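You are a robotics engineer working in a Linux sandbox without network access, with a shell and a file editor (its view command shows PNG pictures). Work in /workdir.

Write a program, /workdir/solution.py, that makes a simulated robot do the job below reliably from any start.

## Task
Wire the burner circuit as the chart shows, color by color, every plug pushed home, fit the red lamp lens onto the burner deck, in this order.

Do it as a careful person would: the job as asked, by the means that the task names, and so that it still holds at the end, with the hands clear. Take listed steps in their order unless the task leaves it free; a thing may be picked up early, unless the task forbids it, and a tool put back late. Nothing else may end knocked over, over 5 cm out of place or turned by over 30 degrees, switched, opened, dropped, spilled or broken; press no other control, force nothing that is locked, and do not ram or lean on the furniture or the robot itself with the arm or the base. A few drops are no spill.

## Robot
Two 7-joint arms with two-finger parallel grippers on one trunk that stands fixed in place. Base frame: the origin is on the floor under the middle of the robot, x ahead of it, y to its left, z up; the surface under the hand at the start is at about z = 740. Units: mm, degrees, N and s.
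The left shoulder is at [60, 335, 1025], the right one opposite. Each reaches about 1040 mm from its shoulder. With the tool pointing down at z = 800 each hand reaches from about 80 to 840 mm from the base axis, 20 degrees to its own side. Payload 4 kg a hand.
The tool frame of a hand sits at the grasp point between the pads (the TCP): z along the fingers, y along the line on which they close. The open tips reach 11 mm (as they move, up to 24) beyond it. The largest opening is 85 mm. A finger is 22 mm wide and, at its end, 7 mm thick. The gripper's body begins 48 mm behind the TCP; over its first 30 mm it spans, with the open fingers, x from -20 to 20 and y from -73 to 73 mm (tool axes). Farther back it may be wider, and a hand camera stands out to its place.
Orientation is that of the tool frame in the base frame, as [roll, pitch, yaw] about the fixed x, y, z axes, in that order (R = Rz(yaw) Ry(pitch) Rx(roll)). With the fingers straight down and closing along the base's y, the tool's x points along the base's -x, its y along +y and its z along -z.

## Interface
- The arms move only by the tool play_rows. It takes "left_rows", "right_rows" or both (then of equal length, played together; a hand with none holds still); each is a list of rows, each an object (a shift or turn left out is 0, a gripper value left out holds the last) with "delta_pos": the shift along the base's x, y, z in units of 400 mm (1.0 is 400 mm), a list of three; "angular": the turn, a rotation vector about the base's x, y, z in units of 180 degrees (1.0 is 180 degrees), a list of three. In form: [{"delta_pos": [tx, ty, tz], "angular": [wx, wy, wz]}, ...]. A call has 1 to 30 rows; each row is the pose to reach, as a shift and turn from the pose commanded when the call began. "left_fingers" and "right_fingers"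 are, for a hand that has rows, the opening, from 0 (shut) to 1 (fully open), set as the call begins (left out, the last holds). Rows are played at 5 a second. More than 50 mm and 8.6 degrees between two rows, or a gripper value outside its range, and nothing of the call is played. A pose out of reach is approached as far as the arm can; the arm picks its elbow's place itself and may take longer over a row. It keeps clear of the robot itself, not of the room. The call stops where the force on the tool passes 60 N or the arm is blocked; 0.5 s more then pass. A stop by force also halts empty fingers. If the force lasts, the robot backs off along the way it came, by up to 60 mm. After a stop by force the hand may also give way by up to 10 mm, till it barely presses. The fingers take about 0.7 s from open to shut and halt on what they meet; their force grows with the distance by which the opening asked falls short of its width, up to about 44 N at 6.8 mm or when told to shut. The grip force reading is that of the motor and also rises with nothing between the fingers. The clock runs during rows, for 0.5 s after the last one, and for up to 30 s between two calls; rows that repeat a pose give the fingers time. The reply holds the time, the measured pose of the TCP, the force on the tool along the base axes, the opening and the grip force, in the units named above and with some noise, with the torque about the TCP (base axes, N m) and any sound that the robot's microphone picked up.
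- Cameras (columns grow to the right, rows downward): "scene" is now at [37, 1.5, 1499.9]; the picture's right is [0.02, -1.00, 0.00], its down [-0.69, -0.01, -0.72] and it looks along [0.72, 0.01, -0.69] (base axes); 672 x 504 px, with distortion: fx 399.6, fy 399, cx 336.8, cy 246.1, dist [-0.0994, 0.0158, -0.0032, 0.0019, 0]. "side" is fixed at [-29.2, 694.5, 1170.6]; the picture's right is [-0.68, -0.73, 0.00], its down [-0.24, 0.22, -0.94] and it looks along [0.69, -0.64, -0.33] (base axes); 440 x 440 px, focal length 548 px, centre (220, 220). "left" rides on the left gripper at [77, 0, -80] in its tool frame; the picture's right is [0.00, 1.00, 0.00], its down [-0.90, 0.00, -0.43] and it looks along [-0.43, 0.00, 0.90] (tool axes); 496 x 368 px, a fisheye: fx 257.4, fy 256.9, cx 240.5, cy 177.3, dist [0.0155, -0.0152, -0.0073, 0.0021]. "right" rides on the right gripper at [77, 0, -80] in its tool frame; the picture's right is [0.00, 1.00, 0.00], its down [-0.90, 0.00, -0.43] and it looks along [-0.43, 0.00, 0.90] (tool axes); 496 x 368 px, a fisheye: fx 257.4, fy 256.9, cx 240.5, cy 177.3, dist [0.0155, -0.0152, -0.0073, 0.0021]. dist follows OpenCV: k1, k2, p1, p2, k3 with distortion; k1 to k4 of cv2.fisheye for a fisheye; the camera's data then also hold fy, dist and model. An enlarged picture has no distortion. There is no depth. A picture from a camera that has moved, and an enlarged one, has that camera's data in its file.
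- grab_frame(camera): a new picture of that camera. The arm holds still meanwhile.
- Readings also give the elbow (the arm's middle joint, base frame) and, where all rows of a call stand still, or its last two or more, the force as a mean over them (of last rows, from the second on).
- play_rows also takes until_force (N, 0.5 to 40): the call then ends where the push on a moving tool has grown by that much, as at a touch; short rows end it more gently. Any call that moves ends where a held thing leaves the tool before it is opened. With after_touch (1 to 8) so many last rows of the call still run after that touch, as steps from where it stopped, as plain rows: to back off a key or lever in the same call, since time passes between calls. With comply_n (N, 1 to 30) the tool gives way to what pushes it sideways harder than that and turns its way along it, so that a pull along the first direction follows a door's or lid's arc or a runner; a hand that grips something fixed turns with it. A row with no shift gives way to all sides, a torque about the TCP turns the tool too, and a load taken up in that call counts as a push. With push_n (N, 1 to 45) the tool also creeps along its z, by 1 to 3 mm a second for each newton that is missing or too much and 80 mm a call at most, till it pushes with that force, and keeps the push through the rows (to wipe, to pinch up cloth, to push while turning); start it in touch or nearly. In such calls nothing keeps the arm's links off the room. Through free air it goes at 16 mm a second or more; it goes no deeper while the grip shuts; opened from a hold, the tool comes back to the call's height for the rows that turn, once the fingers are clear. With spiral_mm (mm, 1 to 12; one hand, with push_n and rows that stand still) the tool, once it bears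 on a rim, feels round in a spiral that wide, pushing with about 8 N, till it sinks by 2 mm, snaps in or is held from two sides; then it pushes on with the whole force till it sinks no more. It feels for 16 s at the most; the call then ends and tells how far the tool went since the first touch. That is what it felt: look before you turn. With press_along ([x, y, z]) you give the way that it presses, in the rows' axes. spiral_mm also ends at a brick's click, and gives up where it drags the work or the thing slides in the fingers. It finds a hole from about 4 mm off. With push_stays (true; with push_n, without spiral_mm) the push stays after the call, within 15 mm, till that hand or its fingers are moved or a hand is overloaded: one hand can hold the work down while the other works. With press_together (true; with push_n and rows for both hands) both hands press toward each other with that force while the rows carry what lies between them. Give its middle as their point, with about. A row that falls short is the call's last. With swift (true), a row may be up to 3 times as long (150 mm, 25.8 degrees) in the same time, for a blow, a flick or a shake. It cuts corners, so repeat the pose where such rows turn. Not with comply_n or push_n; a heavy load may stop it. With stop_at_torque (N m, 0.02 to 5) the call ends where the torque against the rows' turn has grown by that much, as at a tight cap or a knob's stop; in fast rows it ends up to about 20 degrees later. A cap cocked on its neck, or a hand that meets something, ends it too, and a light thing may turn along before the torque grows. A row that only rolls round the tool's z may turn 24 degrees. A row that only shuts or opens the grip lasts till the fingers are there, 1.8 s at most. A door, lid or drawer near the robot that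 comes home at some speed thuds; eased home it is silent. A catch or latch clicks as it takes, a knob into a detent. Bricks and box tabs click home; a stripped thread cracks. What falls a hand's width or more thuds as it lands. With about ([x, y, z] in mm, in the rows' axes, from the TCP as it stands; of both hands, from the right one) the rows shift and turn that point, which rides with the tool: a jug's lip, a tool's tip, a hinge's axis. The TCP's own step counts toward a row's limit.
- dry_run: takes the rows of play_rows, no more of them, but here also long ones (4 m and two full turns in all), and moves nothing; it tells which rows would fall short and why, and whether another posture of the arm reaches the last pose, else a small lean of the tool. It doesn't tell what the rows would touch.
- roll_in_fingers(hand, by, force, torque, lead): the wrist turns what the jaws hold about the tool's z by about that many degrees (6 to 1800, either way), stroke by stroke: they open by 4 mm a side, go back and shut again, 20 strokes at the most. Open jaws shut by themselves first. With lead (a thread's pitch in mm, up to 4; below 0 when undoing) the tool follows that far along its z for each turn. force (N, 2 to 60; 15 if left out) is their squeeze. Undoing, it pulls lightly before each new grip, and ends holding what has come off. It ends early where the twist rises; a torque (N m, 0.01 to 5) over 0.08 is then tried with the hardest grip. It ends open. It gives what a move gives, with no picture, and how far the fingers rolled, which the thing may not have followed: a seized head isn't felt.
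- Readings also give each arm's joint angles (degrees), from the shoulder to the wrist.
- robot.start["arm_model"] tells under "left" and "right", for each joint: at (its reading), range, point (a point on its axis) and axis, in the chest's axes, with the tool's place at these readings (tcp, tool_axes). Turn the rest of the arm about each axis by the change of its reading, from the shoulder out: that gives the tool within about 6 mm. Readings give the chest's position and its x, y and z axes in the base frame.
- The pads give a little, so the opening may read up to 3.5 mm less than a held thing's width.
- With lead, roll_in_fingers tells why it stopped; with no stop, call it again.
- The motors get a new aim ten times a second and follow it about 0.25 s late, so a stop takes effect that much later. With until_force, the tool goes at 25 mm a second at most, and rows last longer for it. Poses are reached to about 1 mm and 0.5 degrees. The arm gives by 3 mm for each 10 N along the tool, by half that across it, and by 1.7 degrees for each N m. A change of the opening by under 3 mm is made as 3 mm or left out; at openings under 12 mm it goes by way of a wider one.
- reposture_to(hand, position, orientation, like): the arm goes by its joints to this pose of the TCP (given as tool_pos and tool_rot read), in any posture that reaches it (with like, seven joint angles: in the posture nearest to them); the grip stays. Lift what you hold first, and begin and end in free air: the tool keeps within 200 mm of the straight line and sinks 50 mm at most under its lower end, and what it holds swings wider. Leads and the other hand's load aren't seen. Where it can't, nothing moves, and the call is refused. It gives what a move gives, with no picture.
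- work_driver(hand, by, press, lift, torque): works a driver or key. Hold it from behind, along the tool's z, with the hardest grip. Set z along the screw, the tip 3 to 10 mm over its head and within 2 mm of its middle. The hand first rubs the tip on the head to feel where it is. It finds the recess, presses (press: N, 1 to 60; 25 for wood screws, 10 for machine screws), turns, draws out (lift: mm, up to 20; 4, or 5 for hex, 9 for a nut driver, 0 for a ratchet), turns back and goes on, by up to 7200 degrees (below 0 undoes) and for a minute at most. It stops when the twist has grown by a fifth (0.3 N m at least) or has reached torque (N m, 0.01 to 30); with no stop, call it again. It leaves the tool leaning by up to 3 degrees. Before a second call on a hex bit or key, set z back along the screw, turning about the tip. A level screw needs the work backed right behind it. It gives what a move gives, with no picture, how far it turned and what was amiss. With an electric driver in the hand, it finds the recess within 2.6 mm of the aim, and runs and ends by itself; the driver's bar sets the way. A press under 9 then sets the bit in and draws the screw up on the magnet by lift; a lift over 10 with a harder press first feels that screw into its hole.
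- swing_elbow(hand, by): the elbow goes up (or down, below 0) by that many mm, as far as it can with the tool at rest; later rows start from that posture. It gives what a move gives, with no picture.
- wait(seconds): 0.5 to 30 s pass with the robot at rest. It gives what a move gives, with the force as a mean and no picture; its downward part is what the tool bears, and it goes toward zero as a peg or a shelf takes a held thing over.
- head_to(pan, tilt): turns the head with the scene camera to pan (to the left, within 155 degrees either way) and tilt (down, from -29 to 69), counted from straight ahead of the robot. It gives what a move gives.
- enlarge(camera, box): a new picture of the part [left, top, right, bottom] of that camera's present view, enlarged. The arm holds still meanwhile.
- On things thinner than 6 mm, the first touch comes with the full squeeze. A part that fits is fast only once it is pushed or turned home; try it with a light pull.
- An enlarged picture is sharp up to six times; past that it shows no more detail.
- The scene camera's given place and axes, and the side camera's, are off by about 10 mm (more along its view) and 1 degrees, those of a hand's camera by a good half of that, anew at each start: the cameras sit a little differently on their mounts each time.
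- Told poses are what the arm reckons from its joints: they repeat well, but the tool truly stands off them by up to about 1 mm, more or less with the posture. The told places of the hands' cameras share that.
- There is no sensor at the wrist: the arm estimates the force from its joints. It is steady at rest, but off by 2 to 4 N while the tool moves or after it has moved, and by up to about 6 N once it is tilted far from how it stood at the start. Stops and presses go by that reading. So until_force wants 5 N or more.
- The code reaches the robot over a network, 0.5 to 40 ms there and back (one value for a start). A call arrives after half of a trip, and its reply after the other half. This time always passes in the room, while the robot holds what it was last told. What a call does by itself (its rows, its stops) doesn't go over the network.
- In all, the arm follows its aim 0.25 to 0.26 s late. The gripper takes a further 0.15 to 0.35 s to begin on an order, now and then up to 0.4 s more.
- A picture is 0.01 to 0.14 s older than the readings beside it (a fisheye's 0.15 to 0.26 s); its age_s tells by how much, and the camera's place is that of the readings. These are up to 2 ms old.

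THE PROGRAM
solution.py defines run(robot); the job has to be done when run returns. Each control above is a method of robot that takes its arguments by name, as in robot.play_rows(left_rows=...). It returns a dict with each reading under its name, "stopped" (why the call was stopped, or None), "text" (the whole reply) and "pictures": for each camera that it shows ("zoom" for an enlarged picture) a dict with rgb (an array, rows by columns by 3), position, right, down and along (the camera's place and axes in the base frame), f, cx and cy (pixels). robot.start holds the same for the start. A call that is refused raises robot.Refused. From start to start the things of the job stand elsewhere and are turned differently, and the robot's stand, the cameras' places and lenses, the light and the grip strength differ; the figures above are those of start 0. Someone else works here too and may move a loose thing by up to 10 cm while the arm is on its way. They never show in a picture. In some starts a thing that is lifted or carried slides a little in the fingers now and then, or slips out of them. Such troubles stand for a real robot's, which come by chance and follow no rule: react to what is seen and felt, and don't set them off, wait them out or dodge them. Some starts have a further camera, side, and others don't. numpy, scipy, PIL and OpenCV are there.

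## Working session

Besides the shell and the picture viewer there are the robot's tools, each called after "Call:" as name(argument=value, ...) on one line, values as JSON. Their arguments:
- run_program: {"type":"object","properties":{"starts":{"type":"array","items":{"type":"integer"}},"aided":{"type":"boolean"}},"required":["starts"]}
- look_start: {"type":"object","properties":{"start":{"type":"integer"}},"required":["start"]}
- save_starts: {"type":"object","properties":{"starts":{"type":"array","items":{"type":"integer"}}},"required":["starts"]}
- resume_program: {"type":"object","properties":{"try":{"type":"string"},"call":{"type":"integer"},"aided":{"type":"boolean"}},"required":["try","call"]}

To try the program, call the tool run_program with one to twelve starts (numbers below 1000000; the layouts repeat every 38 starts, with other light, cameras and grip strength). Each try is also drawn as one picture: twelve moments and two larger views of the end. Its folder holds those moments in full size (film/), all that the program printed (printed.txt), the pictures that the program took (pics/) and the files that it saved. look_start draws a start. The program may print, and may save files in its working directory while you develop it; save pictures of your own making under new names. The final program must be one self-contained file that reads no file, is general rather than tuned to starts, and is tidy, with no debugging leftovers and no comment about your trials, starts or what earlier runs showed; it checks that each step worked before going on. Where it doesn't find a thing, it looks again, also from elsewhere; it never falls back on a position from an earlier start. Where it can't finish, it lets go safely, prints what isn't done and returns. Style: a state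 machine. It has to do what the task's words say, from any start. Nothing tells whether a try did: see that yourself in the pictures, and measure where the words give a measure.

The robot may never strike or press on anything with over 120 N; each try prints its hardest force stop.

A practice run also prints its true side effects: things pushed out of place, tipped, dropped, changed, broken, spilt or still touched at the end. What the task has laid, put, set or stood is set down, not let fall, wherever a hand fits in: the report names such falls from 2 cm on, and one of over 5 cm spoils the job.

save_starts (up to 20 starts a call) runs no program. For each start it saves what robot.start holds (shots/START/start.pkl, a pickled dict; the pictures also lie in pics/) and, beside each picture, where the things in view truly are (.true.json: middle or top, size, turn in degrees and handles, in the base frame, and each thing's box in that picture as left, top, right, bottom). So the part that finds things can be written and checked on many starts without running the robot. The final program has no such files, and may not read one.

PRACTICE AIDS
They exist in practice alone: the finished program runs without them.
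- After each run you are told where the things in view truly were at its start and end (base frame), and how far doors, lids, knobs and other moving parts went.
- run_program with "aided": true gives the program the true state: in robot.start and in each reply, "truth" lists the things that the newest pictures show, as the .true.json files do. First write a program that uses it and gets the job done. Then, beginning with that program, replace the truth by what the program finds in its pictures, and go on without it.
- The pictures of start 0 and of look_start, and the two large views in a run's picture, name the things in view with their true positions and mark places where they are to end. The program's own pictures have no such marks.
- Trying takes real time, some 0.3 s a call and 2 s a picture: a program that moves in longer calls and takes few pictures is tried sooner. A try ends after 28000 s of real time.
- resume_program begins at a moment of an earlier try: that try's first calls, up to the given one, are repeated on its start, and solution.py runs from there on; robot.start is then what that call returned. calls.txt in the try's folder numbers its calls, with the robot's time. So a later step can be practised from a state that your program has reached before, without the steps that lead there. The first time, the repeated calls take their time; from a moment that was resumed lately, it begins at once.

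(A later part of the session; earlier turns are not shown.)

```bash
cd /workdir && ls && wc -l src/*.py dev/* && cat build.sh && cat src/a_head.py
```

```text
build.sh
dev
pics
runs
shots
solution.py
src
src_v1
start0
view
   145 src/a_head.py
   362 src/b_vision.py
   126 src/c_deck.py
   192 src/e_robot.py
   689 src/f_job.py
     1 dev/ba0.pkl
    49 dev/ba0.py
    45 dev/base.py
    25 dev/col.py
    41 dev/fitl.py
    70 dev/hooks.py
    35 dev/k2.py
    47 dev/kin.py
    11 dev/last.py
     4 dev/lg.sh
    32 dev/lib.py
    29 dev/meas.py
    10 dev/montage.py
    23 dev/p1.py
    44 dev/p2.py
     3 dev/sum.sh
     8 dev/sv.py
   149 dev/t2.py
    23 dev/t3.py
    11 dev/t4.py
    20 dev/t5.py
     5 dev/t6.py
     7 dev/v9.py
  2206 total
#!/bin/bash
# build.sh [final|extra.py]
cd /workdir
if [ "$1" = final ]; then cat src/*.py > solution.py; else cat src/*.py dev/hooks.py $1 > solution.py; fi
python -c "import ast;ast.parse(open('solution.py').read())" && python -m pyflakes solution.py 2>/dev/null | head
"""Wires the burner circuit colour by colour and presses the red lens onto the lamp.

Each wire is lifted by one plug so that the other hangs pin down. The free hand takes that one,
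then the hands change parts, so that both plugs end up held the right way for their sockets.
Plugs, sockets, lens and lamp are located by fitting their shapes to enlarged pictures.

Units: mm, degrees, N. Places are in the base frame unless a name says otherwise.
"""
from dataclasses import dataclass
from functools import cached_property

import cv2
import numpy as np
from scipy.ndimage import map_coordinates
from scipy.optimize import least_squares
from scipy.spatial import ConvexHull
from scipy.spatial.transform import Rotation

# The chart: colour, socket for the left hand, socket for the right hand.
CHART = (
    ("black", "supply L1", "switch L1"),
    ("red", "supply L2", "switch L2"),
    ("orange", "switch P", "lamp P"),
    ("yellow", "switch H1", "element H1"),
    ("blue", "switch H2", "element H2"),
)
HUES = {"red": (3, 11), "orange": (27, 9), "yellow": (52, 10), "blue": (220, 18), "wood": (38, 12)}

# The deck, from the middle of its foot: x toward its back, y toward the supply, z up.
SOCKETS = {
    "supply L1": (26, 150, 38.5), "supply L2": (-20, 150, 38.5),
    "switch L1": (0, 86, 42.5), "switch L2": (-34, 86, 42.5), "switch P": (0, 58, 42.5),
    "switch H1": (0, 30, 42.5), "switch H2": (-34, 30, 42.5), "lamp P": (59, 32, 38.5),
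    "element H1": (21, -28, 38.5), "element H2": (-13, -28, 38.5),
}
LAMP = (54.5, 70.1, 38.0)
LAMP_HEIGHT = 11.0
DECK_HALF = (95, 195)
TABLE_Z = 740.0

# A plug, along its axis from the shoulder toward the pin.
PIN_LENGTH, PIN_RADIUS, TIP_RADIUS = 13.7, 1.72, 0.9
BODY_LENGTH, BODY_RADIUS = 24.2, 5.4
TAPER_LENGTH, TAIL_RADIUS = 8.0, 3.2

# The lens: distance from its rim and radius there.
LENS_RINGS = ((0.0, 8.0), (14.0, 8.0), (17.0, 5.0))
LENS_MIDDLE = -8.0

FINGER_TIP = 24.2
FINGER_HALF = 11.0
FULL_OPENING = 85.0


# ---------------------------------------------------------------- geometry

def vec(*values):
    return np.array(values, float)


UP = vec(0, 0, 1)


def unit(v):
    return v / np.linalg.norm(v, axis=-1, keepdims=True)


def length(v):
    return float(np.linalg.norm(v))


def turn(axes, degrees):
    return Rotation.from_euler(axes, degrees, degrees=True).as_matrix()


def spin(rotation_vector):
    return Rotation.from_rotvec(rotation_vector, degrees=True).as_matrix()


def heading(azimuth):
    angle = np.radians(azimuth)
    return np.stack([np.cos(angle), np.sin(angle), np.zeros_like(angle)], -1)


def azimuth_of(v):
    return float(np.degrees(np.arctan2(v[1], v[0])) % 360)


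def angle_between(a, b):
    return float(np.degrees(np.arccos(np.clip(unit(a) @ unit(b), -1, 1))))


def align(a, b):
    """The smallest rotation that takes direction a to direction b."""
    axis = np.cross(a, b)
    return np.eye(3) if length(axis) < 1e-9 else spin(unit(axis) * angle_between(a, b))


def crosswise(direction):
    """Two unit vectors at right angles to a direction and to each other."""
    return np.linalg.svd(direction[None])[2][1:]


def attitude(azimuth, lean=0.0):
    """Tool axes with the fingers down, the camera toward azimuth and the wrist leaning that way."""
    return turn("z", azimuth - 180) @ turn("y", -lean) @ np.diag([-1.0, 1.0, -1.0])


def grid(*axes):
    return np.stack(np.meshgrid(*axes, indexing="ij"), -1).reshape(-1, len(axes)).astype(float)


def ramp(value, low, high):
    return np.clip((value - low) / (high - low), 0, 1)


@dataclass
class Frame:
    """A place and three axes (columns)."""
    origin: np.ndarray
    axes: np.ndarray

    def outer(self, local):
        return np.asarray(local, float) @ self.axes.T + self.origin

    def inner(self, point):
        return (np.asarray(point, float) - self.origin) @ self.axes


@dataclass
class Part:
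    """A plug or the lens: the middle of its shoulder or rim, the way it is pushed home, how well it was seen."""
    face: np.ndarray
    axis: np.ndarray
    score: float = 0.0

    def at(self, along):
        return self.face + self.axis * along

    def into(self, frame):
        return Part(frame.inner(self.face), self.axis @ frame.axes, self.score)

    def out_of(self, frame):
        return Part(frame.outer(self.face), frame.axes @ self.axis, self.score)
```

```bash
cd /workdir && cat src/b_vision.py
```

```text
# ---------------------------------------------------------------- pictures

class View:
    """An enlarged picture with its camera; mount is the camera's offset from its told pose."""

    def __init__(self, name, picture, mount, hands=()):
        self.name = name
        self.rgb = cv2.GaussianBlur(picture["rgb"].astype(np.float32), (0, 0), 0.8)
        self.told = Frame(vec(*picture["position"]),
                          np.array([picture["right"], picture["down"], picture["along"]], float).T)
        self.focal = picture["f"]
        self.centre = vec(picture["cx"], picture["cy"])
        self.mount = mount
        self.hands = hands
        self.maps = {}

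    def camera(self, mount=None):
        mount = self.mount if mount is None else mount
        return Frame(self.told.outer(mount[:3]), self.told.axes @ spin(mount[3:]))

    def project(self, points, mount=None):
        local = self.camera(mount).inner(points)
        return local[..., :2] / np.maximum(local[..., 2:], 1.0) * self.focal + self.centre

    def rays(self, pixels):
        flat = (pixels - self.centre) / self.focal
        return unit(np.concatenate([flat, np.ones_like(flat[..., :1])], -1)) @ self.camera().axes.T

    def on_level(self, pixels, height):
        origin, rays = self.camera().origin, self.rays(pixels)
        return origin + rays * (height - origin[2]) / np.minimum(rays[..., 2:], -1e-3)

    def scale(self, point):
        """Pixels for each mm at that place."""
        return self.focal / max(self.camera().inner(point)[2], 1.0)

    def shows(self, points, margin=3):
        pixels = self.project(points)
        return np.all((pixels > margin) & (pixels < vec(*self.rgb.shape[1::-1]) - margin), -1)

    @cached_property
    def fingers(self):
        """A mask of the pixels that the fingers cover."""
        mask = np.zeros(self.rgb.shape[:2], np.float32)
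        for tool, opening in self.hands:
            for half, thick, end in ((FINGER_HALF + 0.7, 8, FINGER_TIP + 0.7), (8, 14, 19), (16, 26, -22)):
                for side in (-1, 1):
                    faces = side * (opening / 2 + vec(-0.7, thick))
                    corners = tool.outer(grid((-half, half), faces, (end - 45, end)))
                    if self.camera().inner(corners)[:, 2].min() > 10:
                        cv2.fillConvexPoly(mask, cv2.convexHull(self.project(corners).round().astype(np.int32)), 1)
        return mask

    def hidden(self, points):
        """Which points lie behind a finger or outside the picture."""
        return self.sample(self.fingers, points, outside=1.0) > 0.5

    @staticmethod
    def read(image, pixels, outside=0.0):
        return map_coordinates(image, [pixels[..., 1], pixels[..., 0]], order=1, cval=outside)

    def sample(self, image, points, outside=0.0):
        return self.read(image, self.project(points), outside)

    def paint(self, colour):
        """How much each pixel has the colour, from 0 to 1."""
        if colour not in self.maps:
            hue, saturation, value = cv2.split(cv2.cvtColor(self.rgb, cv2.COLOR_RGB2HSV))
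            if colour == "black":
                usual = np.percentile(value, 70)
                share = ramp(value / usual, 0.62, 0.36) * ramp(saturation * value, 34, 18)
            else:
                middle, width = HUES[colour]
                off = (hue - middle + 180) % 360 - 180
                share = np.exp(-0.5 * (off / width) ** 4) * ramp(saturation, 0.22, 0.45) * ramp(value, 15, 35)
            self.maps[colour] = share.astype(np.float32)
        return self.maps[colour]

    def slopes(self, blur):
        """The products xx, xy and yy of the colours' slopes, scaled so that a clear edge gives about 1."""
        smooth = cv2.GaussianBlur(self.rgb, (0, 0), blur)
        dy, dx = (slope * blur for slope in np.gradient(smooth, axis=(0, 1)))
        xx, xy, yy = ((a * b).sum(2) for a, b in ((dx, dx), (dx, dy), (dy, dy)))
        return [part / (xx + yy + 40) for part in (xx, xy, yy)]


# ---------------------------------------------------------------- plugs in pictures

# Groups of (along, across) probes round a plug, each with the weight of its colour.
PLUG_PROBES = (
    (0.55, grid((-2, -7, -12, -17, -22), (-3.6, 0, 3.6))),
    (0.15, grid((-26, -29), (-1.5, 1.5))),
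    (0.30, grid((-35, -38, -41), (0,))),
    (-0.25, grid((-3, -9, -15, -21), (8.5,))),
    (-0.25, grid((-3, -9, -15, -21), (-8.5,))),
    (-0.30, grid((-33, -38), (-5.5, 5.5))),
    (-0.45, grid((3, 8), (-3.6, 0, 3.6))),
)
PROBE_PLACES = np.concatenate([places for _, places in PLUG_PROBES])
PROBE_WEIGHTS = np.concatenate([np.full(len(places), weight / len(places)) for weight, places in PLUG_PROBES])


def plug_scores(view, colour, shoulders, axes):
    """How well plugs in these poses explain the picture; 1 is a perfect match."""
    scores = np.empty(len(shoulders))
    for first in range(0, len(shoulders), 20000):
        part = slice(first, first + 20000)
        shoulder, axis = shoulders[part, None], axes[part, None]
        across = np.cross(axis, unit(shoulder - view.camera().origin))
        sine = np.linalg.norm(across, axis=-1, keepdims=True).clip(0.3, 1)
        past_rim = (PROBE_PLACES[:, :1] > 0) * BODY_RADIUS * np.sqrt(1 - sine ** 2) / sine
        points = shoulder + axis * (PROBE_PLACES[:, :1] + past_rim) + unit(across) * PROBE_PLACES[:, 1:]
        scores[part] = view.sample(view.paint(colour), points) @ PROBE_WEIGHTS
    return scores


def coloured_pixels(view, colour, scale, spacing):
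    """Pixels, about spacing mm apart, that could be in the middle of a plug."""
    smooth = cv2.GaussianBlur(view.paint(colour), (0, 0), 2.0 * scale)
    surround = cv2.GaussianBlur(view.paint(colour), (0, 0), 10.0 * scale)
    free = cv2.GaussianBlur(view.fingers, (0, 0), 2.0 * scale) < 0.1
    step = max(1, int(spacing * scale))
    rows, columns = np.nonzero((free & (smooth > 0.5) & (smooth > surround + 0.1))[::step, ::step])
    return np.stack([columns, rows], 1) * float(step)


def best_plugs(views, colour, middles, directions, level=False, count=6):
    """The best distinct plugs with the middle of the body at one of middles."""
    def rate(middle, axis):
        return np.mean([plug_scores(view, colour, middle + 12 * axis, axis) for view in views], 0)

    middle, axis = np.repeat(middles, len(directions), 0), np.tile(directions, (len(middles), 1))
    scores = rate(middle, axis)
    free = vec(1, 1, 0 if level else 1)
    noise = np.random.default_rng(0)
    found = []
    while len(found) < count and len(scores) and scores.max() > 0.25:
        best = scores.argmax()
        place, way = middle[best], axis[best]
        for spread in (2.0, 1.2, 0.7):
            places = place + noise.normal(0, spread, (400, 3)) * free
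            ways = unit(way + noise.normal(0, spread / 18, (400, 3)) * free)
            top = np.argsort(rate(places, ways))[-20:]
            place, way = places[top].mean(0), unit(ways[top].mean(0))
        scores[np.linalg.norm(middle - middle[best], axis=1) < 10] = 0
        if all(length(other.at(-12) - place) > 9 for other in found):
            found.append(Part(place + 12 * way, way, float(rate(place[None], way[None])[0])))
    return sorted(found, key=lambda plug: -plug.score)


def lying_plugs(view, colour, near, reach):
    """Plugs that lie level at the height of a place and within reach of it."""
    middles = view.on_level(coloured_pixels(view, colour, view.scale(near), 2.5), near[2])
    middles = middles[np.all(abs(middles - near)[:, :2] < reach, 1)]
    return best_plugs([view], colour, middles, heading(np.arange(0.0, 360, 12)), level=True)


def hanging_plug(views, colour, near, reach):
    """The plug that hangs within reach of a place, from two or more views, or None."""
    first = views[0]
    eye = first.camera().origin
    rays = first.rays(coloured_pixels(first, colour, first.scale(near), 2.5))
    depths = length(near - eye) + np.arange(-reach, reach, 2.5)
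    middles = (eye + rays[:, None] * depths[:, None]).reshape(-1, 3)
    middles = middles[np.linalg.norm(middles - near, axis=1) < reach]
    for view in views[1:]:
        middles = middles[view.sample(view.paint(colour), middles) > 0.4]
    middles = middles[::1 + len(middles) // 8000]
    slopes = np.linspace(-0.6, 0.6, 5)
    found = best_plugs(views, colour, middles, unit(grid(slopes, slopes, (-1,))), count=3)
    return found[0] if found else None


def plug_outline(plug, eye):
    """Points on a plug's outline as seen from eye, their outward directions, and which are of the pin."""
    across = unit(np.cross(plug.axis, plug.face - eye))
    toward = unit(np.cross(plug.axis, across))
    sight = unit(plug.face - eye)
    ahead = toward if (toward @ sight) * (plug.axis @ sight) < 0 else -toward
    points, outward, pin = [], [], []

    def add(point, direction, of_pin=False):
        points.append(point)
        outward.append(direction)
        pin.append(of_pin)

    for side in (across, -across):
        for along in np.arange(-1.0, -BODY_LENGTH, -2):
            add(plug.at(along) + side * BODY_RADIUS, side)
        slope = (BODY_RADIUS - TAIL_RADIUS) / TAPER_LENGTH
        for back in (2.5, 4, 5.5, 7):
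            add(plug.at(-BODY_LENGTH - back) + side * (BODY_RADIUS - slope * back), side - slope * plug.axis)
        for share in (0.42, 0.55, 0.68, 0.8):
            rim = side * share + ahead * np.sqrt(1 - share ** 2)
            add(plug.face + rim * BODY_RADIUS, plug.axis + 0.3 * share * side)
        for share in (0.72, 0.8):
            rim = side * share - ahead * np.sqrt(1 - share ** 2)
            add(plug.at(-BODY_LENGTH - TAPER_LENGTH) + rim * TAIL_RADIUS, -plug.axis + 0.3 * share * side)
        for along in (4.5, 5.8, 7.1, 8.4, 9.7):
            add(plug.at(along) + side * PIN_RADIUS, side, True)
        for share in (0.1, 0.3):
            rim = side * share + ahead * np.sqrt(1 - share ** 2)
            add(plug.at(PIN_LENGTH) + rim * TIP_RADIUS, plug.axis, True)
    return np.array(points), np.array(outward), np.array(pin)


# ---------------------------------------------------------------- the lens in pictures

def lens_spots(view, near, reach):
    """Places at the height of near and within reach of it that show a red patch as large and round as the lens."""
    glint = cv2.getStructuringElement(cv2.MORPH_ELLIPSE, (1 + 2 * int(2.5 * view.scale(near)),) * 2)
    red = cv2.morphologyEx(view.paint("red"), cv2.MORPH_CLOSE, glint)
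    depth = cv2.distanceTransform((red > 0.5).astype(np.uint8), cv2.DIST_L2, 5)
    circle = heading(np.arange(0.0, 360, 15))[:, :2]
    spots = []
    while depth.max() > 4 * view.scale(near):
        pixel = vec(*np.unravel_index(depth.argmax(), depth.shape)[::-1])
        radius = depth.max()
        place = view.on_level(pixel, near[2])
        scale = view.scale(place)
        cv2.circle(depth, pixel.astype(int).tolist(), int(2.5 * radius), 0, -1)
        inside, outside = (view.read(red, pixel + circle * size * scale).mean() for size in (6.5, 13))
        score = inside - outside - abs(radius / scale - 8) / 4
        if score > 0.3 and np.all(abs(place - near) < reach):
            spots.append(Part(place + UP * LENS_MIDDLE, -UP, float(score)))
    return sorted(spots, key=lambda spot: -spot.score)


def lens_outline(lens, eye):
    """Points on the lens's outline as seen from eye, their outward directions, and that all border on its colour."""
    middle = lens.at(LENS_MIDDLE)
    sight = middle - eye
    plane = crosswise(unit(sight))
    circle = heading(np.arange(0.0, 360, 7.5))[:, :2]
    rays = np.concatenate([lens.at(-back) + radius * circle @ crosswise(lens.axis) for back, radius in LENS_RINGS]) - eye
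    sides = ConvexHull(rays * (sight @ sight / (rays @ sight))[:, None] @ plane.T).equations
    reaches = -sides[:, 2] / np.maximum(circle @ sides[:, :2].T, 1e-9)
    points = middle + circle * reaches.min(1)[:, None] @ plane
    return points, sides[reaches.argmin(1), :2] @ plane, np.zeros(len(points), bool)


def resting_lens(views, spots, table):
    """The lens, standing or fallen over, from its spot in each of two views; or None."""
    eyes = [view.camera().origin for view in views]
    planes = [crosswise(unit(spot - eye)) for spot, eye in zip(spots, eyes)]
    middle = np.linalg.lstsq(np.concatenate(planes), np.concatenate([plane @ eye for plane, eye in zip(planes, eyes)]),
                             rcond=None)[0]

    def fit(axis):
        doubt = vec(0.01, 0.01, 1) if axis[2] else vec(1, 1, 0.02)
        return fit_part(views, "red", lens_outline, Part(middle - LENS_MIDDLE * axis, axis),
                        lambda lens: (lens.axis - axis) / doubt, (2.0, 1.2, 0.6, 0.3))

    lens = fit(-UP)
    if lens.score < 0.9:
        lens = max([lens, *map(fit, heading(np.arange(0.0, 360, 45)))], key=lambda lens: lens.score)
    if lens.axis[2] < -0.9 and 2.2 < lens.face[2] - table < 5:
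        lens = Part(lens.at(-LENS_RINGS[1][0]), UP, lens.score)
    return lens if lens.score > 0.6 else None


# ---------------------------------------------------------------- fitting outlines

def find_edges(view, colour, points, outward, plain, reach):
    """The edges next to these outline points: their pixels, their normals and how clear each is.

    Unless a point is plain, the colour is expected on its inner side.
    """
    pixels = view.project(points)
    normals = unit(view.project(points + outward * 0.2) - pixels)
    scale = view.scale(points.mean(0))
    spread = max(reach * scale, 1.2)
    offsets = np.arange(-np.ceil(2.5 * spread) - 2, np.ceil(2.5 * spread) + 2.1, 0.5)
    line = pixels[:, None] + normals[:, None] * offsets[:, None]
    beside = normals[:, None, ::-1] * [-1, 1] * 0.35 * scale
    band = np.stack([line - beside, line, line + beside])
    profile = np.stack([view.read(view.rgb[..., channel], band).mean(0) for channel in range(3)], -1)
    strength = np.linalg.norm(profile[:, 3:] - profile[:, :-3], axis=-1)
    offsets = offsets[3:] - 0.75
    line = pixels[:, None] + normals[:, None] * offsets[:, None]
    gap = normals[:, None] * max(0.6 * scale, 2.0)
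    drop = view.read(view.paint(colour), line - gap) - view.read(view.paint(colour), line + gap)
    liking = np.where(plain[:, None], 0.6, 0.1 + 0.9 * np.clip(drop, 0, 1))
    peaks = (strength >= np.roll(strength, 1, 1)) & (strength >= np.roll(strength, -1, 1))
    merit = peaks * np.sqrt(strength) * liking * np.exp(-0.5 * (offsets / spread) ** 2)
    rows, best = np.arange(len(points)), merit[:, 1:-1].argmax(1) + 1
    before, top, after = (strength[rows, best + step] for step in (-1, 0, 1))
    offset = offsets[best] + 0.25 * np.clip((after - before) / (2 * top - before - after + 1e-6), -2, 2)
    clear = ramp(top, 3, 14) * np.sqrt(liking[rows, best]) * ~view.hidden(points)
    return pixels + normals * offset[:, None], normals, clear


def fit_part(views, colour, outline, guess, constraints, reaches=(1.4, 0.9, 0.5, 0.3, 0.3), slack=(0.3, 0.3)):
    """Fits a part's outline to the edges in the views, each of which may be off by its slack.

    constraints(part) gives further residuals, in standard deviations. The score of the result is
    the share of the visible outline that lies on an edge, in the view where that is least.
    """
    sideways = crosswise(guess.axis)

    def posed(x):
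        return Part(guess.face + x[:3], unit(guess.axis + x[3:5] @ sideways / 20))

    def drawn(x, index):
        camera = views[index].camera()
        points, outward, plain = outline(posed(x), camera.origin)
        return points + camera.axes[:, :2] @ x[5 + 3 * index:7 + 3 * index] * slack[index], outward, plain

    def misses(x, index):
        pixels, normals, _ = edges[index]
        return np.sum((views[index].project(drawn(x, index)[0]) - pixels) * normals, 1) + x[7 + 3 * index] / 2

    def residuals(x):
        parts = [constraints(posed(x)), x[5:]]
        for index, view in enumerate(views):
            miss, soft = misses(x, index), max(0.5 * reach * view.scale(guess.face), 0.8)
            parts.append(edges[index][2] * miss / np.sqrt(1 + (miss / soft) ** 2) / 1.2)
        return np.concatenate(parts)

    x = np.zeros(5 + 3 * len(views))
    for reach in reaches:
        edges = [find_edges(view, colour, *drawn(x, index), reach) for index, view in enumerate(views)]
        x = least_squares(residuals, x, max_nfev=8).x
    shares = []
    for index, view in enumerate(views):
        close = abs(misses(x, index)) < max(0.3 * view.scale(guess.face), 1.2)
        shares.append(np.sum(close & (edges[index][2] > 0.3)) / max(np.sum(~view.hidden(drawn(x, index)[0])), 8))
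    part = posed(x)
    part.score = float(min(shares))
    return part


def search_held(views, colour, outline, held, tool):
    """The pose near held, flat between the pads, that fits the edges best; both in the tool's frame."""
    part = held.out_of(tool)
    outlines = []
    for view in views:
        points, outward, plain = outline(part, view.camera().origin)
        normals = unit(view.project(points + outward * 0.2) - view.project(points))
        blur = 0.4 * view.scale(part.face)
        outlines.append((view, tool.inner(points) - held.face, normals, plain, view.slopes(blur), 2.5 * blur))

    def rate(changes):
        swings = turn("y", changes[:, 2:])
        faces = held.face + np.insert(changes[:, :2], 1, 0, axis=1)
        total = 0
        for view, local, normals, plain, slopes, gap in outlines:
            pixels = view.project(tool.outer(local @ swings.transpose(0, 2, 1) + faces[:, None]))
            xx, xy, yy = (view.read(part, pixels) for part in slopes)
            edge = xx * normals[:, 0] ** 2 + 2 * xy * normals[:, 0] * normals[:, 1] + yy * normals[:, 1] ** 2
            inside, outside = (view.read(view.paint(colour), pixels + way * gap * normals) for way in (-1, 1))
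            merit = np.where(plain, edge * (1 - 0.5 * inside), edge * (0.4 + 0.6 * np.clip(inside - outside, 0, 1)))
            total = total + ((merit - 0.3) * (view.read(view.fingers, pixels, 1.0) < 0.5)).sum(1)
        return total - np.linalg.norm(changes / vec(6, 6, 10), axis=1)

    coarse = grid(np.arange(-12, 12.1, 1), np.arange(-12, 12.1, 1), np.arange(-24, 24.1, 3))
    steps = vec(-0.7, -0.35, 0, 0.35, 0.7)
    fine = (coarse[np.argsort(rate(coarse))[-20:], None] + grid(steps, steps, steps * 3)).reshape(-1, 3)
    dx, dz, swing = fine[rate(fine).argmax()]
    return Part(held.face + vec(dx, 0, dz), turn("y", swing) @ held.axis)
```

```bash
cd /workdir && cat src/c_deck.py src/e_robot.py
```

```text
# ---------------------------------------------------------------- the deck in pictures

def deck_rim(inset, height):
    x, y = DECK_HALF[0] - inset, DECK_HALF[1] - inset
    return np.concatenate([grid((-x, x), np.linspace(-y, y, 14), (height,)),
                           grid(np.linspace(-x, x, 7), (-y, y), (height,))])


# Colour, weight and probes in the deck's frame: its wooden border, the black switch, the white blocks.
DECK_PROBES = (
    ("wood", 1.0, deck_rim(6, 12)),
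    ("wood", -0.6, deck_rim(-16, 0)),
    ("wood", -0.4, deck_rim(30, 14)),
    ("black", 0.6, grid((-48, -17, 8), (22, 44, 72, 94), (42,))),
    ("black", -0.6, np.concatenate([grid((-25, 4, 28), (-40, -18), (38,)), grid((55,), (20, 50, 80), (38,))])),
)


def find_deck(view):
    """The deck's frame as far as one picture from afar tells it, or None."""
    def rate(poses):
        cos, sin = np.cos(np.radians(poses[:, 2:])), np.sin(np.radians(poses[:, 2:]))
        total = 0
        for colour, weight, probes in DECK_PROBES:
            x, y, z = probes.T
            points = np.stack([poses[:, :1] + cos * x - sin * y, poses[:, 1:2] + sin * x + cos * y,
                               TABLE_Z + z + 0 * cos], -1)
            total = total + weight * view.sample(maps[colour], points).mean(1)
        return total

    blur = 3.0 * view.scale(vec(600, 0, TABLE_Z))
    maps = {colour: cv2.GaussianBlur(view.paint(colour), (0, 0), blur) for colour in ("wood", "black")}
    poses = grid(np.arange(380, 780, 9), np.arange(-270, 270, 9), np.arange(-12, 13, 4))
    best = poses[rate(poses).argmax()]
    poses = best + grid(np.arange(-8, 9, 2), np.arange(-8, 9, 2), np.arange(-3, 3.1, 0.75))
    scores = rate(poses)
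    x, y, yaw = poses[scores.argmax()]
    return Frame(vec(x, y, TABLE_Z), turn("z", yaw)) if scores.max() > 0.5 else None


def find_sockets(view, deck, reach, slack):
    """The pixel of each socket that shows clearly.

    All may be off their places in the deck's frame by up to reach together and by slack each.
    """
    density, rim = 4, 12
    radius = np.hypot(*np.meshgrid(*[np.arange(-rim, rim + 1) / density] * 2))
    ring = cv2.GaussianBlur((radius > 2.15).astype(np.float32), (0, 0), 1.3)
    mask = (radius < 2.95).astype(np.float32)
    cells, play = int((reach + slack) * density), int(slack * density)
    steps = np.arange(-cells - rim, cells + rim + 1) / density
    patch = grid(steps, steps, (0,)).reshape(len(steps), len(steps), 3)
    grey = view.rgb.mean(2)
    matches = {}
    for name, local in SOCKETS.items():
        place = deck.outer(local)
        if view.shows(place, 8) and not view.hidden(place[None])[0]:
            flat = view.sample(grey, place + patch).astype(np.float32)
            match = cv2.matchTemplate(flat, ring, cv2.TM_CCOEFF_NORMED, mask=mask)
            matches[name] = np.nan_to_num(match, posinf=0, neginf=0).clip(0, 1)
    if not matches:
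        return {}
    window = np.ones((2 * play + 1,) * 2, np.uint8)
    votes = sum(cv2.dilate(match, window) ** 4 for match in matches.values())
    common = np.unravel_index(cv2.GaussianBlur(votes, (0, 0), play / 2).argmax(), votes.shape)
    low = np.maximum(np.array(common) - play, 1)
    found = {}
    for name, match in matches.items():
        part = match[:-1, :-1][low[0]:common[0] + play + 1, low[1]:common[1] + play + 1]
        if part.size == 0 or part.max() < 0.78:
            continue
        row, column = low + np.unravel_index(part.argmax(), part.shape)
        fine = [np.clip(0.5 * (c - a) / (2 * b - a - c + 1e-6), -1, 1)
                for a, b, c in (match[row - 1:row + 2, column], match[row, column - 1:column + 2])]
        shift = vec(row + fine[0] - cells, column + fine[1] - cells, 0) / density
        found[name] = view.project(deck.outer(SOCKETS[name]) + shift)
    return found


def adjust(sightings, deck, mounts):
    """Fits the deck's frame and the cameras' mounts to the sockets seen.

    The mounts are changed in place. Gives the frame and the usual miss in pixels.
    """
    names = list(mounts)
    doubt = np.concatenate([vec(10, 10, 15, 1, 1, 1) * (1.0 if name == "scene" else 0.6) for name in names])

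    def unpack(x):
        cameras = dict(zip(names, x[4:4 + len(doubt)].reshape(-1, 6)))
        return Frame(x[:3], turn("z", x[3])), cameras, x[4 + len(doubt):].reshape(-1, 3)

    def misses(x):
        frame, cameras, sags = unpack(x)
        return np.concatenate([
            view.project(frame.outer([SOCKETS[name] for name in seen]) + sag, cameras[view.name]) - list(seen.values())
            for (view, seen), sag in zip(sightings, sags)]).ravel()

    def residuals(x):
        miss = misses(x)
        return np.concatenate([np.sign(miss) * np.sqrt(np.log1p(miss ** 2)) / 0.3, [(x[2] - TABLE_Z) / 5],
                               x[4:4 + len(doubt)] / doubt, x[4 + len(doubt):] / 0.5])

    x = np.concatenate([deck.origin, [azimuth_of(deck.axes[:, 0])], *mounts.values(), np.zeros(3 * len(sightings))])
    x = least_squares(lambda x: np.concatenate([misses(x) / 3, residuals(x)[-len(x) + 3:]]), x, max_nfev=8).x
    x = least_squares(residuals, x, max_nfev=15).x
    frame, cameras, _ = unpack(x)
    for name in names:
        mounts[name][:] = cameras[name]
    return frame, float(np.median(abs(misses(x))))


def socket_shift(view, deck, near):
    """By how much, across the line of sight to near, the sockets show off their places; None if unseen."""
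    seen = find_sockets(view, deck, 2.0, 0.8)
    if not seen:
        return None
    places = deck.outer([SOCKETS[name] for name in seen])
    pixels = np.array(list(seen.values()))
    weights = 1 / (1 + np.linalg.norm(places - near, axis=1, keepdims=True) / 40)

    def residuals(shift):
        return np.concatenate([((view.project(places + shift) - pixels) * weights).ravel(), shift / 1.5])

    return least_squares(residuals, np.zeros(3), loss="soft_l1", max_nfev=10).x


# ---------------------------------------------------------------- the robot

class Trouble(Exception):
    """A step did not come out as it should."""


class Arm:
    """One arm: its readings, its geometry and what it holds."""

    def __init__(self, body, name):
        start = body.reply
        model = start["arm_model"][name]
        self.body, self.name = body, name
        self.side = 1 if name == "left" else -1
        self.azimuth = 180 - 40 * self.side
        self.joints_at = vec(*model["at"])
        self.pivots = np.array(model["point"]) + start["chest position"]
        self.hinges = unit(np.array(model["axis"], float))
        self.tool_at = Frame(vec(*model["tcp"]) + start["chest position"], np.array(model["tool_axes"], float).T)
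        self.wrist = self.tool_at.inner(self.pivots[5])
        self.aim = self.tool
        self.held = None
        self.upright = False

    @property
    def tool(self):
        reply = self.body.reply
        return Frame(vec(*reply[self.name + "_tool_pos"]), turn("xyz", reply[self.name + "_tool_rot"]))

    @property
    def opening(self):
        return self.body.reply[self.name + "_grip_width"]

    @property
    def force(self):
        return vec(*self.body.reply[self.name + "_ft_force"])

    def shifted(self, shift):
        return Frame(self.aim.origin + shift, self.aim.axes)

    def stretch(self, pose):
        """The distance from shoulder to wrist in a pose."""
        return length(pose.outer(self.wrist) - self.pivots[1])

    def eased(self, pose, about, limit=700):
        """The pose, leaned toward the shoulder round a point till the arm's stretch is within limit."""
        hinge = unit(np.cross(UP, self.pivots[1] - about))
        for lean in range(46):
            axes = spin(hinge * lean)
            leaned = Frame(about + axes @ (pose.origin - about), axes @ pose.axes)
            if self.stretch(leaned) <= limit:
                break
        return leaned

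    def forward(self, joints):
        """The tool's frame and the joints' pivots and hinges at these joint angles."""
        axes, shift, pivots, hinges = np.eye(3), np.zeros(3), [], []
        for pivot, hinge, step in zip(self.pivots, self.hinges, spin(self.hinges * (joints - self.joints_at)[:, None])):
            pivots.append(axes @ pivot + shift)
            hinges.append(axes @ hinge)
            shift, axes = shift + axes @ (pivot - step @ pivot), axes @ step
        return Frame(axes @ self.tool_at.origin + shift, axes @ self.tool_at.axes), np.array(pivots), np.array(hinges)

    def posture(self, pose, style):
        """Joint angles for a pose, with the elbow drawn toward the style's place."""
        elbow, joints = vec(*style[0]) * [1, self.side, 1], vec(*style[1])
        for remaining in range(80, 0, -1):
            tool, pivots, hinges = self.forward(joints)
            error = np.concatenate([(pose.origin - tool.origin) / 300,
                                    Rotation.from_matrix(pose.axes @ tool.axes.T).as_rotvec()])
            jacobian = np.vstack([np.cross(hinges, tool.origin - pivots).T / 300, hinges.T])
            inverse = jacobian.T @ np.linalg.inv(jacobian @ jacobian.T + 1e-4 * np.eye(6))
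            step = inverse @ error
            if remaining > 8:
                pull = np.cross(hinges, pivots[3] - pivots) @ (elbow - pivots[3]) / 300 ** 2
                pull[3:] = 0
                step += 0.4 * (pull - inverse @ jacobian @ pull)
            joints = joints + np.degrees(step * min(1, 0.3 / max(1e-9, abs(step).max())))
        return joints


# Postures: where the left elbow is drawn to (the right one opposite), and joint angles to search from.
ELBOW_OUT = ((250, 850, 1150), (0, 70, -70, 100, 100, 60, 90))
ELBOW_UP = ((200, 500, 1500), (0, 50, -20, 90, 0, 60, 60))


class Body:
    """The robot's controls, in terms of poses and views."""

    def __init__(self, robot):
        self.robot, self.reply = robot, robot.start
        self.left, self.right = self.arms = Arm(self, "left"), Arm(self, "right")
        self.mounts = {name: np.zeros(6) for name in ("scene", "left", "right")}
        self.pictures = dict(robot.start["pictures"])
        self.eyes = {}
        for arm in self.arms:
            told = View(arm.name, self.pictures[arm.name], None).told
            self.eyes[arm.name] = Frame(arm.tool.inner(told.origin), arm.tool.axes.T @ told.axes)

    def other(self, arm):
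        return self.right if arm is self.left else self.left

    def call(self, control, **arguments):
        try:
            reply = getattr(self.robot, control)(**arguments)
        except self.robot.Refused as refusal:
            raise Trouble(f"{control} was refused: {refusal}") from refusal
        if "left_tool_pos" in reply:
            self.reply = reply
        return reply

    def wait(self, seconds):
        self.call("wait", seconds=seconds)

    def play(self, goals, step=40.0, rest=0, opening=None, **options):
        """Moves the arms straight toward their goals, step mm a row, in one call."""
        ways = {arm: (goal.origin - arm.aim.origin,
                      Rotation.from_matrix(goal.axes @ arm.aim.axes.T).as_rotvec(degrees=True))
                for arm, goal in goals.items()}
        count = int(np.ceil(max(max(length(shift) / step, length(swing) / 8, 1) for shift, swing in ways.values())))
        count = min(count, 30 - rest)
        shares = np.minimum(np.arange(1, count + rest + 1) / count, 1)
        for arm, (shift, swing) in ways.items():
            options[arm.name + "_rows"] = [{"delta_pos": (shift * share / 400).tolist(),
                                            "angular": (swing * share / 180).tolist()} for share in shares]
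            if opening is not None:
                options[arm.name + "_fingers"] = opening / FULL_OPENING
        reply = self.call("play_rows", **options)
        cut = reply["stopped"] or "push_n" in options or any("out of reach" in key for key in reply)
        for arm, goal in goals.items():
            astray = length(goal.origin - arm.tool.origin) > 2.5 + 0.35 * length(arm.force)
            arm.aim = arm.tool if cut or astray else goal
        return reply

    def move(self, goals, **options):
        """Like play, but the goals have to be reached."""
        self.play(goals, **options)
        for arm, goal in goals.items():
            if length(arm.tool.origin - goal.origin) > 12:
                raise Trouble(f"the {arm.name} arm fell short of its goal")

    def settle(self, arm, goal):
        """Takes up what little is left between the tool and its goal."""
        for _ in range(2):
            if length(arm.tool.origin - goal.origin) > 0.9:
                arm.aim = arm.tool
                self.move({arm: goal}, step=6, rest=1)

    def press(self, arm, force, **options):
        """Pushes straight down; tells whether something snapped home."""
        reply = self.play({arm: arm.aim}, rest=8, push_n=force, press_along=[0, 0, -1], **options)
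        return any(sound in str(reply.get("heard")) for sound in ("snap", "click"))

    def grip(self, arm, opening):
        self.play({arm: arm.aim}, rest=3, opening=opening)

    def travel(self, arm, goal, style=ELBOW_OUT):
        """Takes an arm through free air to a pose in a well-placed posture."""
        self.call("reposture_to", hand=arm.name, position=goal.origin.tolist(),
                  orientation=Rotation.from_matrix(goal.axes).as_euler("xyz", degrees=True).tolist(),
                  like=arm.posture(goal, style).tolist())
        arm.aim = goal if length(goal.origin - arm.tool.origin) < 2.5 else arm.tool

    def turn_head(self, point):
        sight = point - self.pictures["scene"]["position"]
        self.call("head_to", pan=float(np.degrees(np.arctan2(sight[1], sight[0]))),
                  tilt=float(min(np.degrees(np.arctan2(-sight[2], length(sight[:2]))), 68)))
        self.pictures["scene"] = self.call("grab_frame", camera="scene")["pictures"]["scene"]

    def look(self, name, point, radius):
        """An enlarged view of what lies within radius of a point."""
        first = self.pictures[name]
        if name == "scene":
            local = View(name, first, self.mounts[name]).camera().inner(point)
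            off = length(local[:2]) / local[2]
            off *= 1 + first["dist"][0] * off ** 2
        else:
            local = self.eyes[name].inner(getattr(self, name).tool.inner(point))
            off = np.arctan2(length(local[:2]), local[2])
        size = vec(*first["rgb"].shape[1::-1])
        half = np.clip(first["f"] * radius / length(local), size[0] / 13, size[1] / 2)
        middle = vec(first["cx"], first["cy"]) + first["f"] * off * unit(local[:2] + 1e-9)
        middle = np.clip(middle, half, size - half)
        box = np.concatenate([middle - half, middle + half]).round().astype(int).tolist()
        picture = self.call("enlarge", camera=name, box=box)["pictures"]["zoom"]
        return View(name, picture, self.mounts[name], [(arm.tool, arm.opening) for arm in self.arms])

    def aiming(self, arm, point, axes, distance):
        """The pose with these axes from which the hand's camera sees a point clear of the fingers."""
        return Frame(point - axes @ (self.eyes[arm.name].origin + unit(vec(-0.3, 0, 1)) * distance), axes)
```

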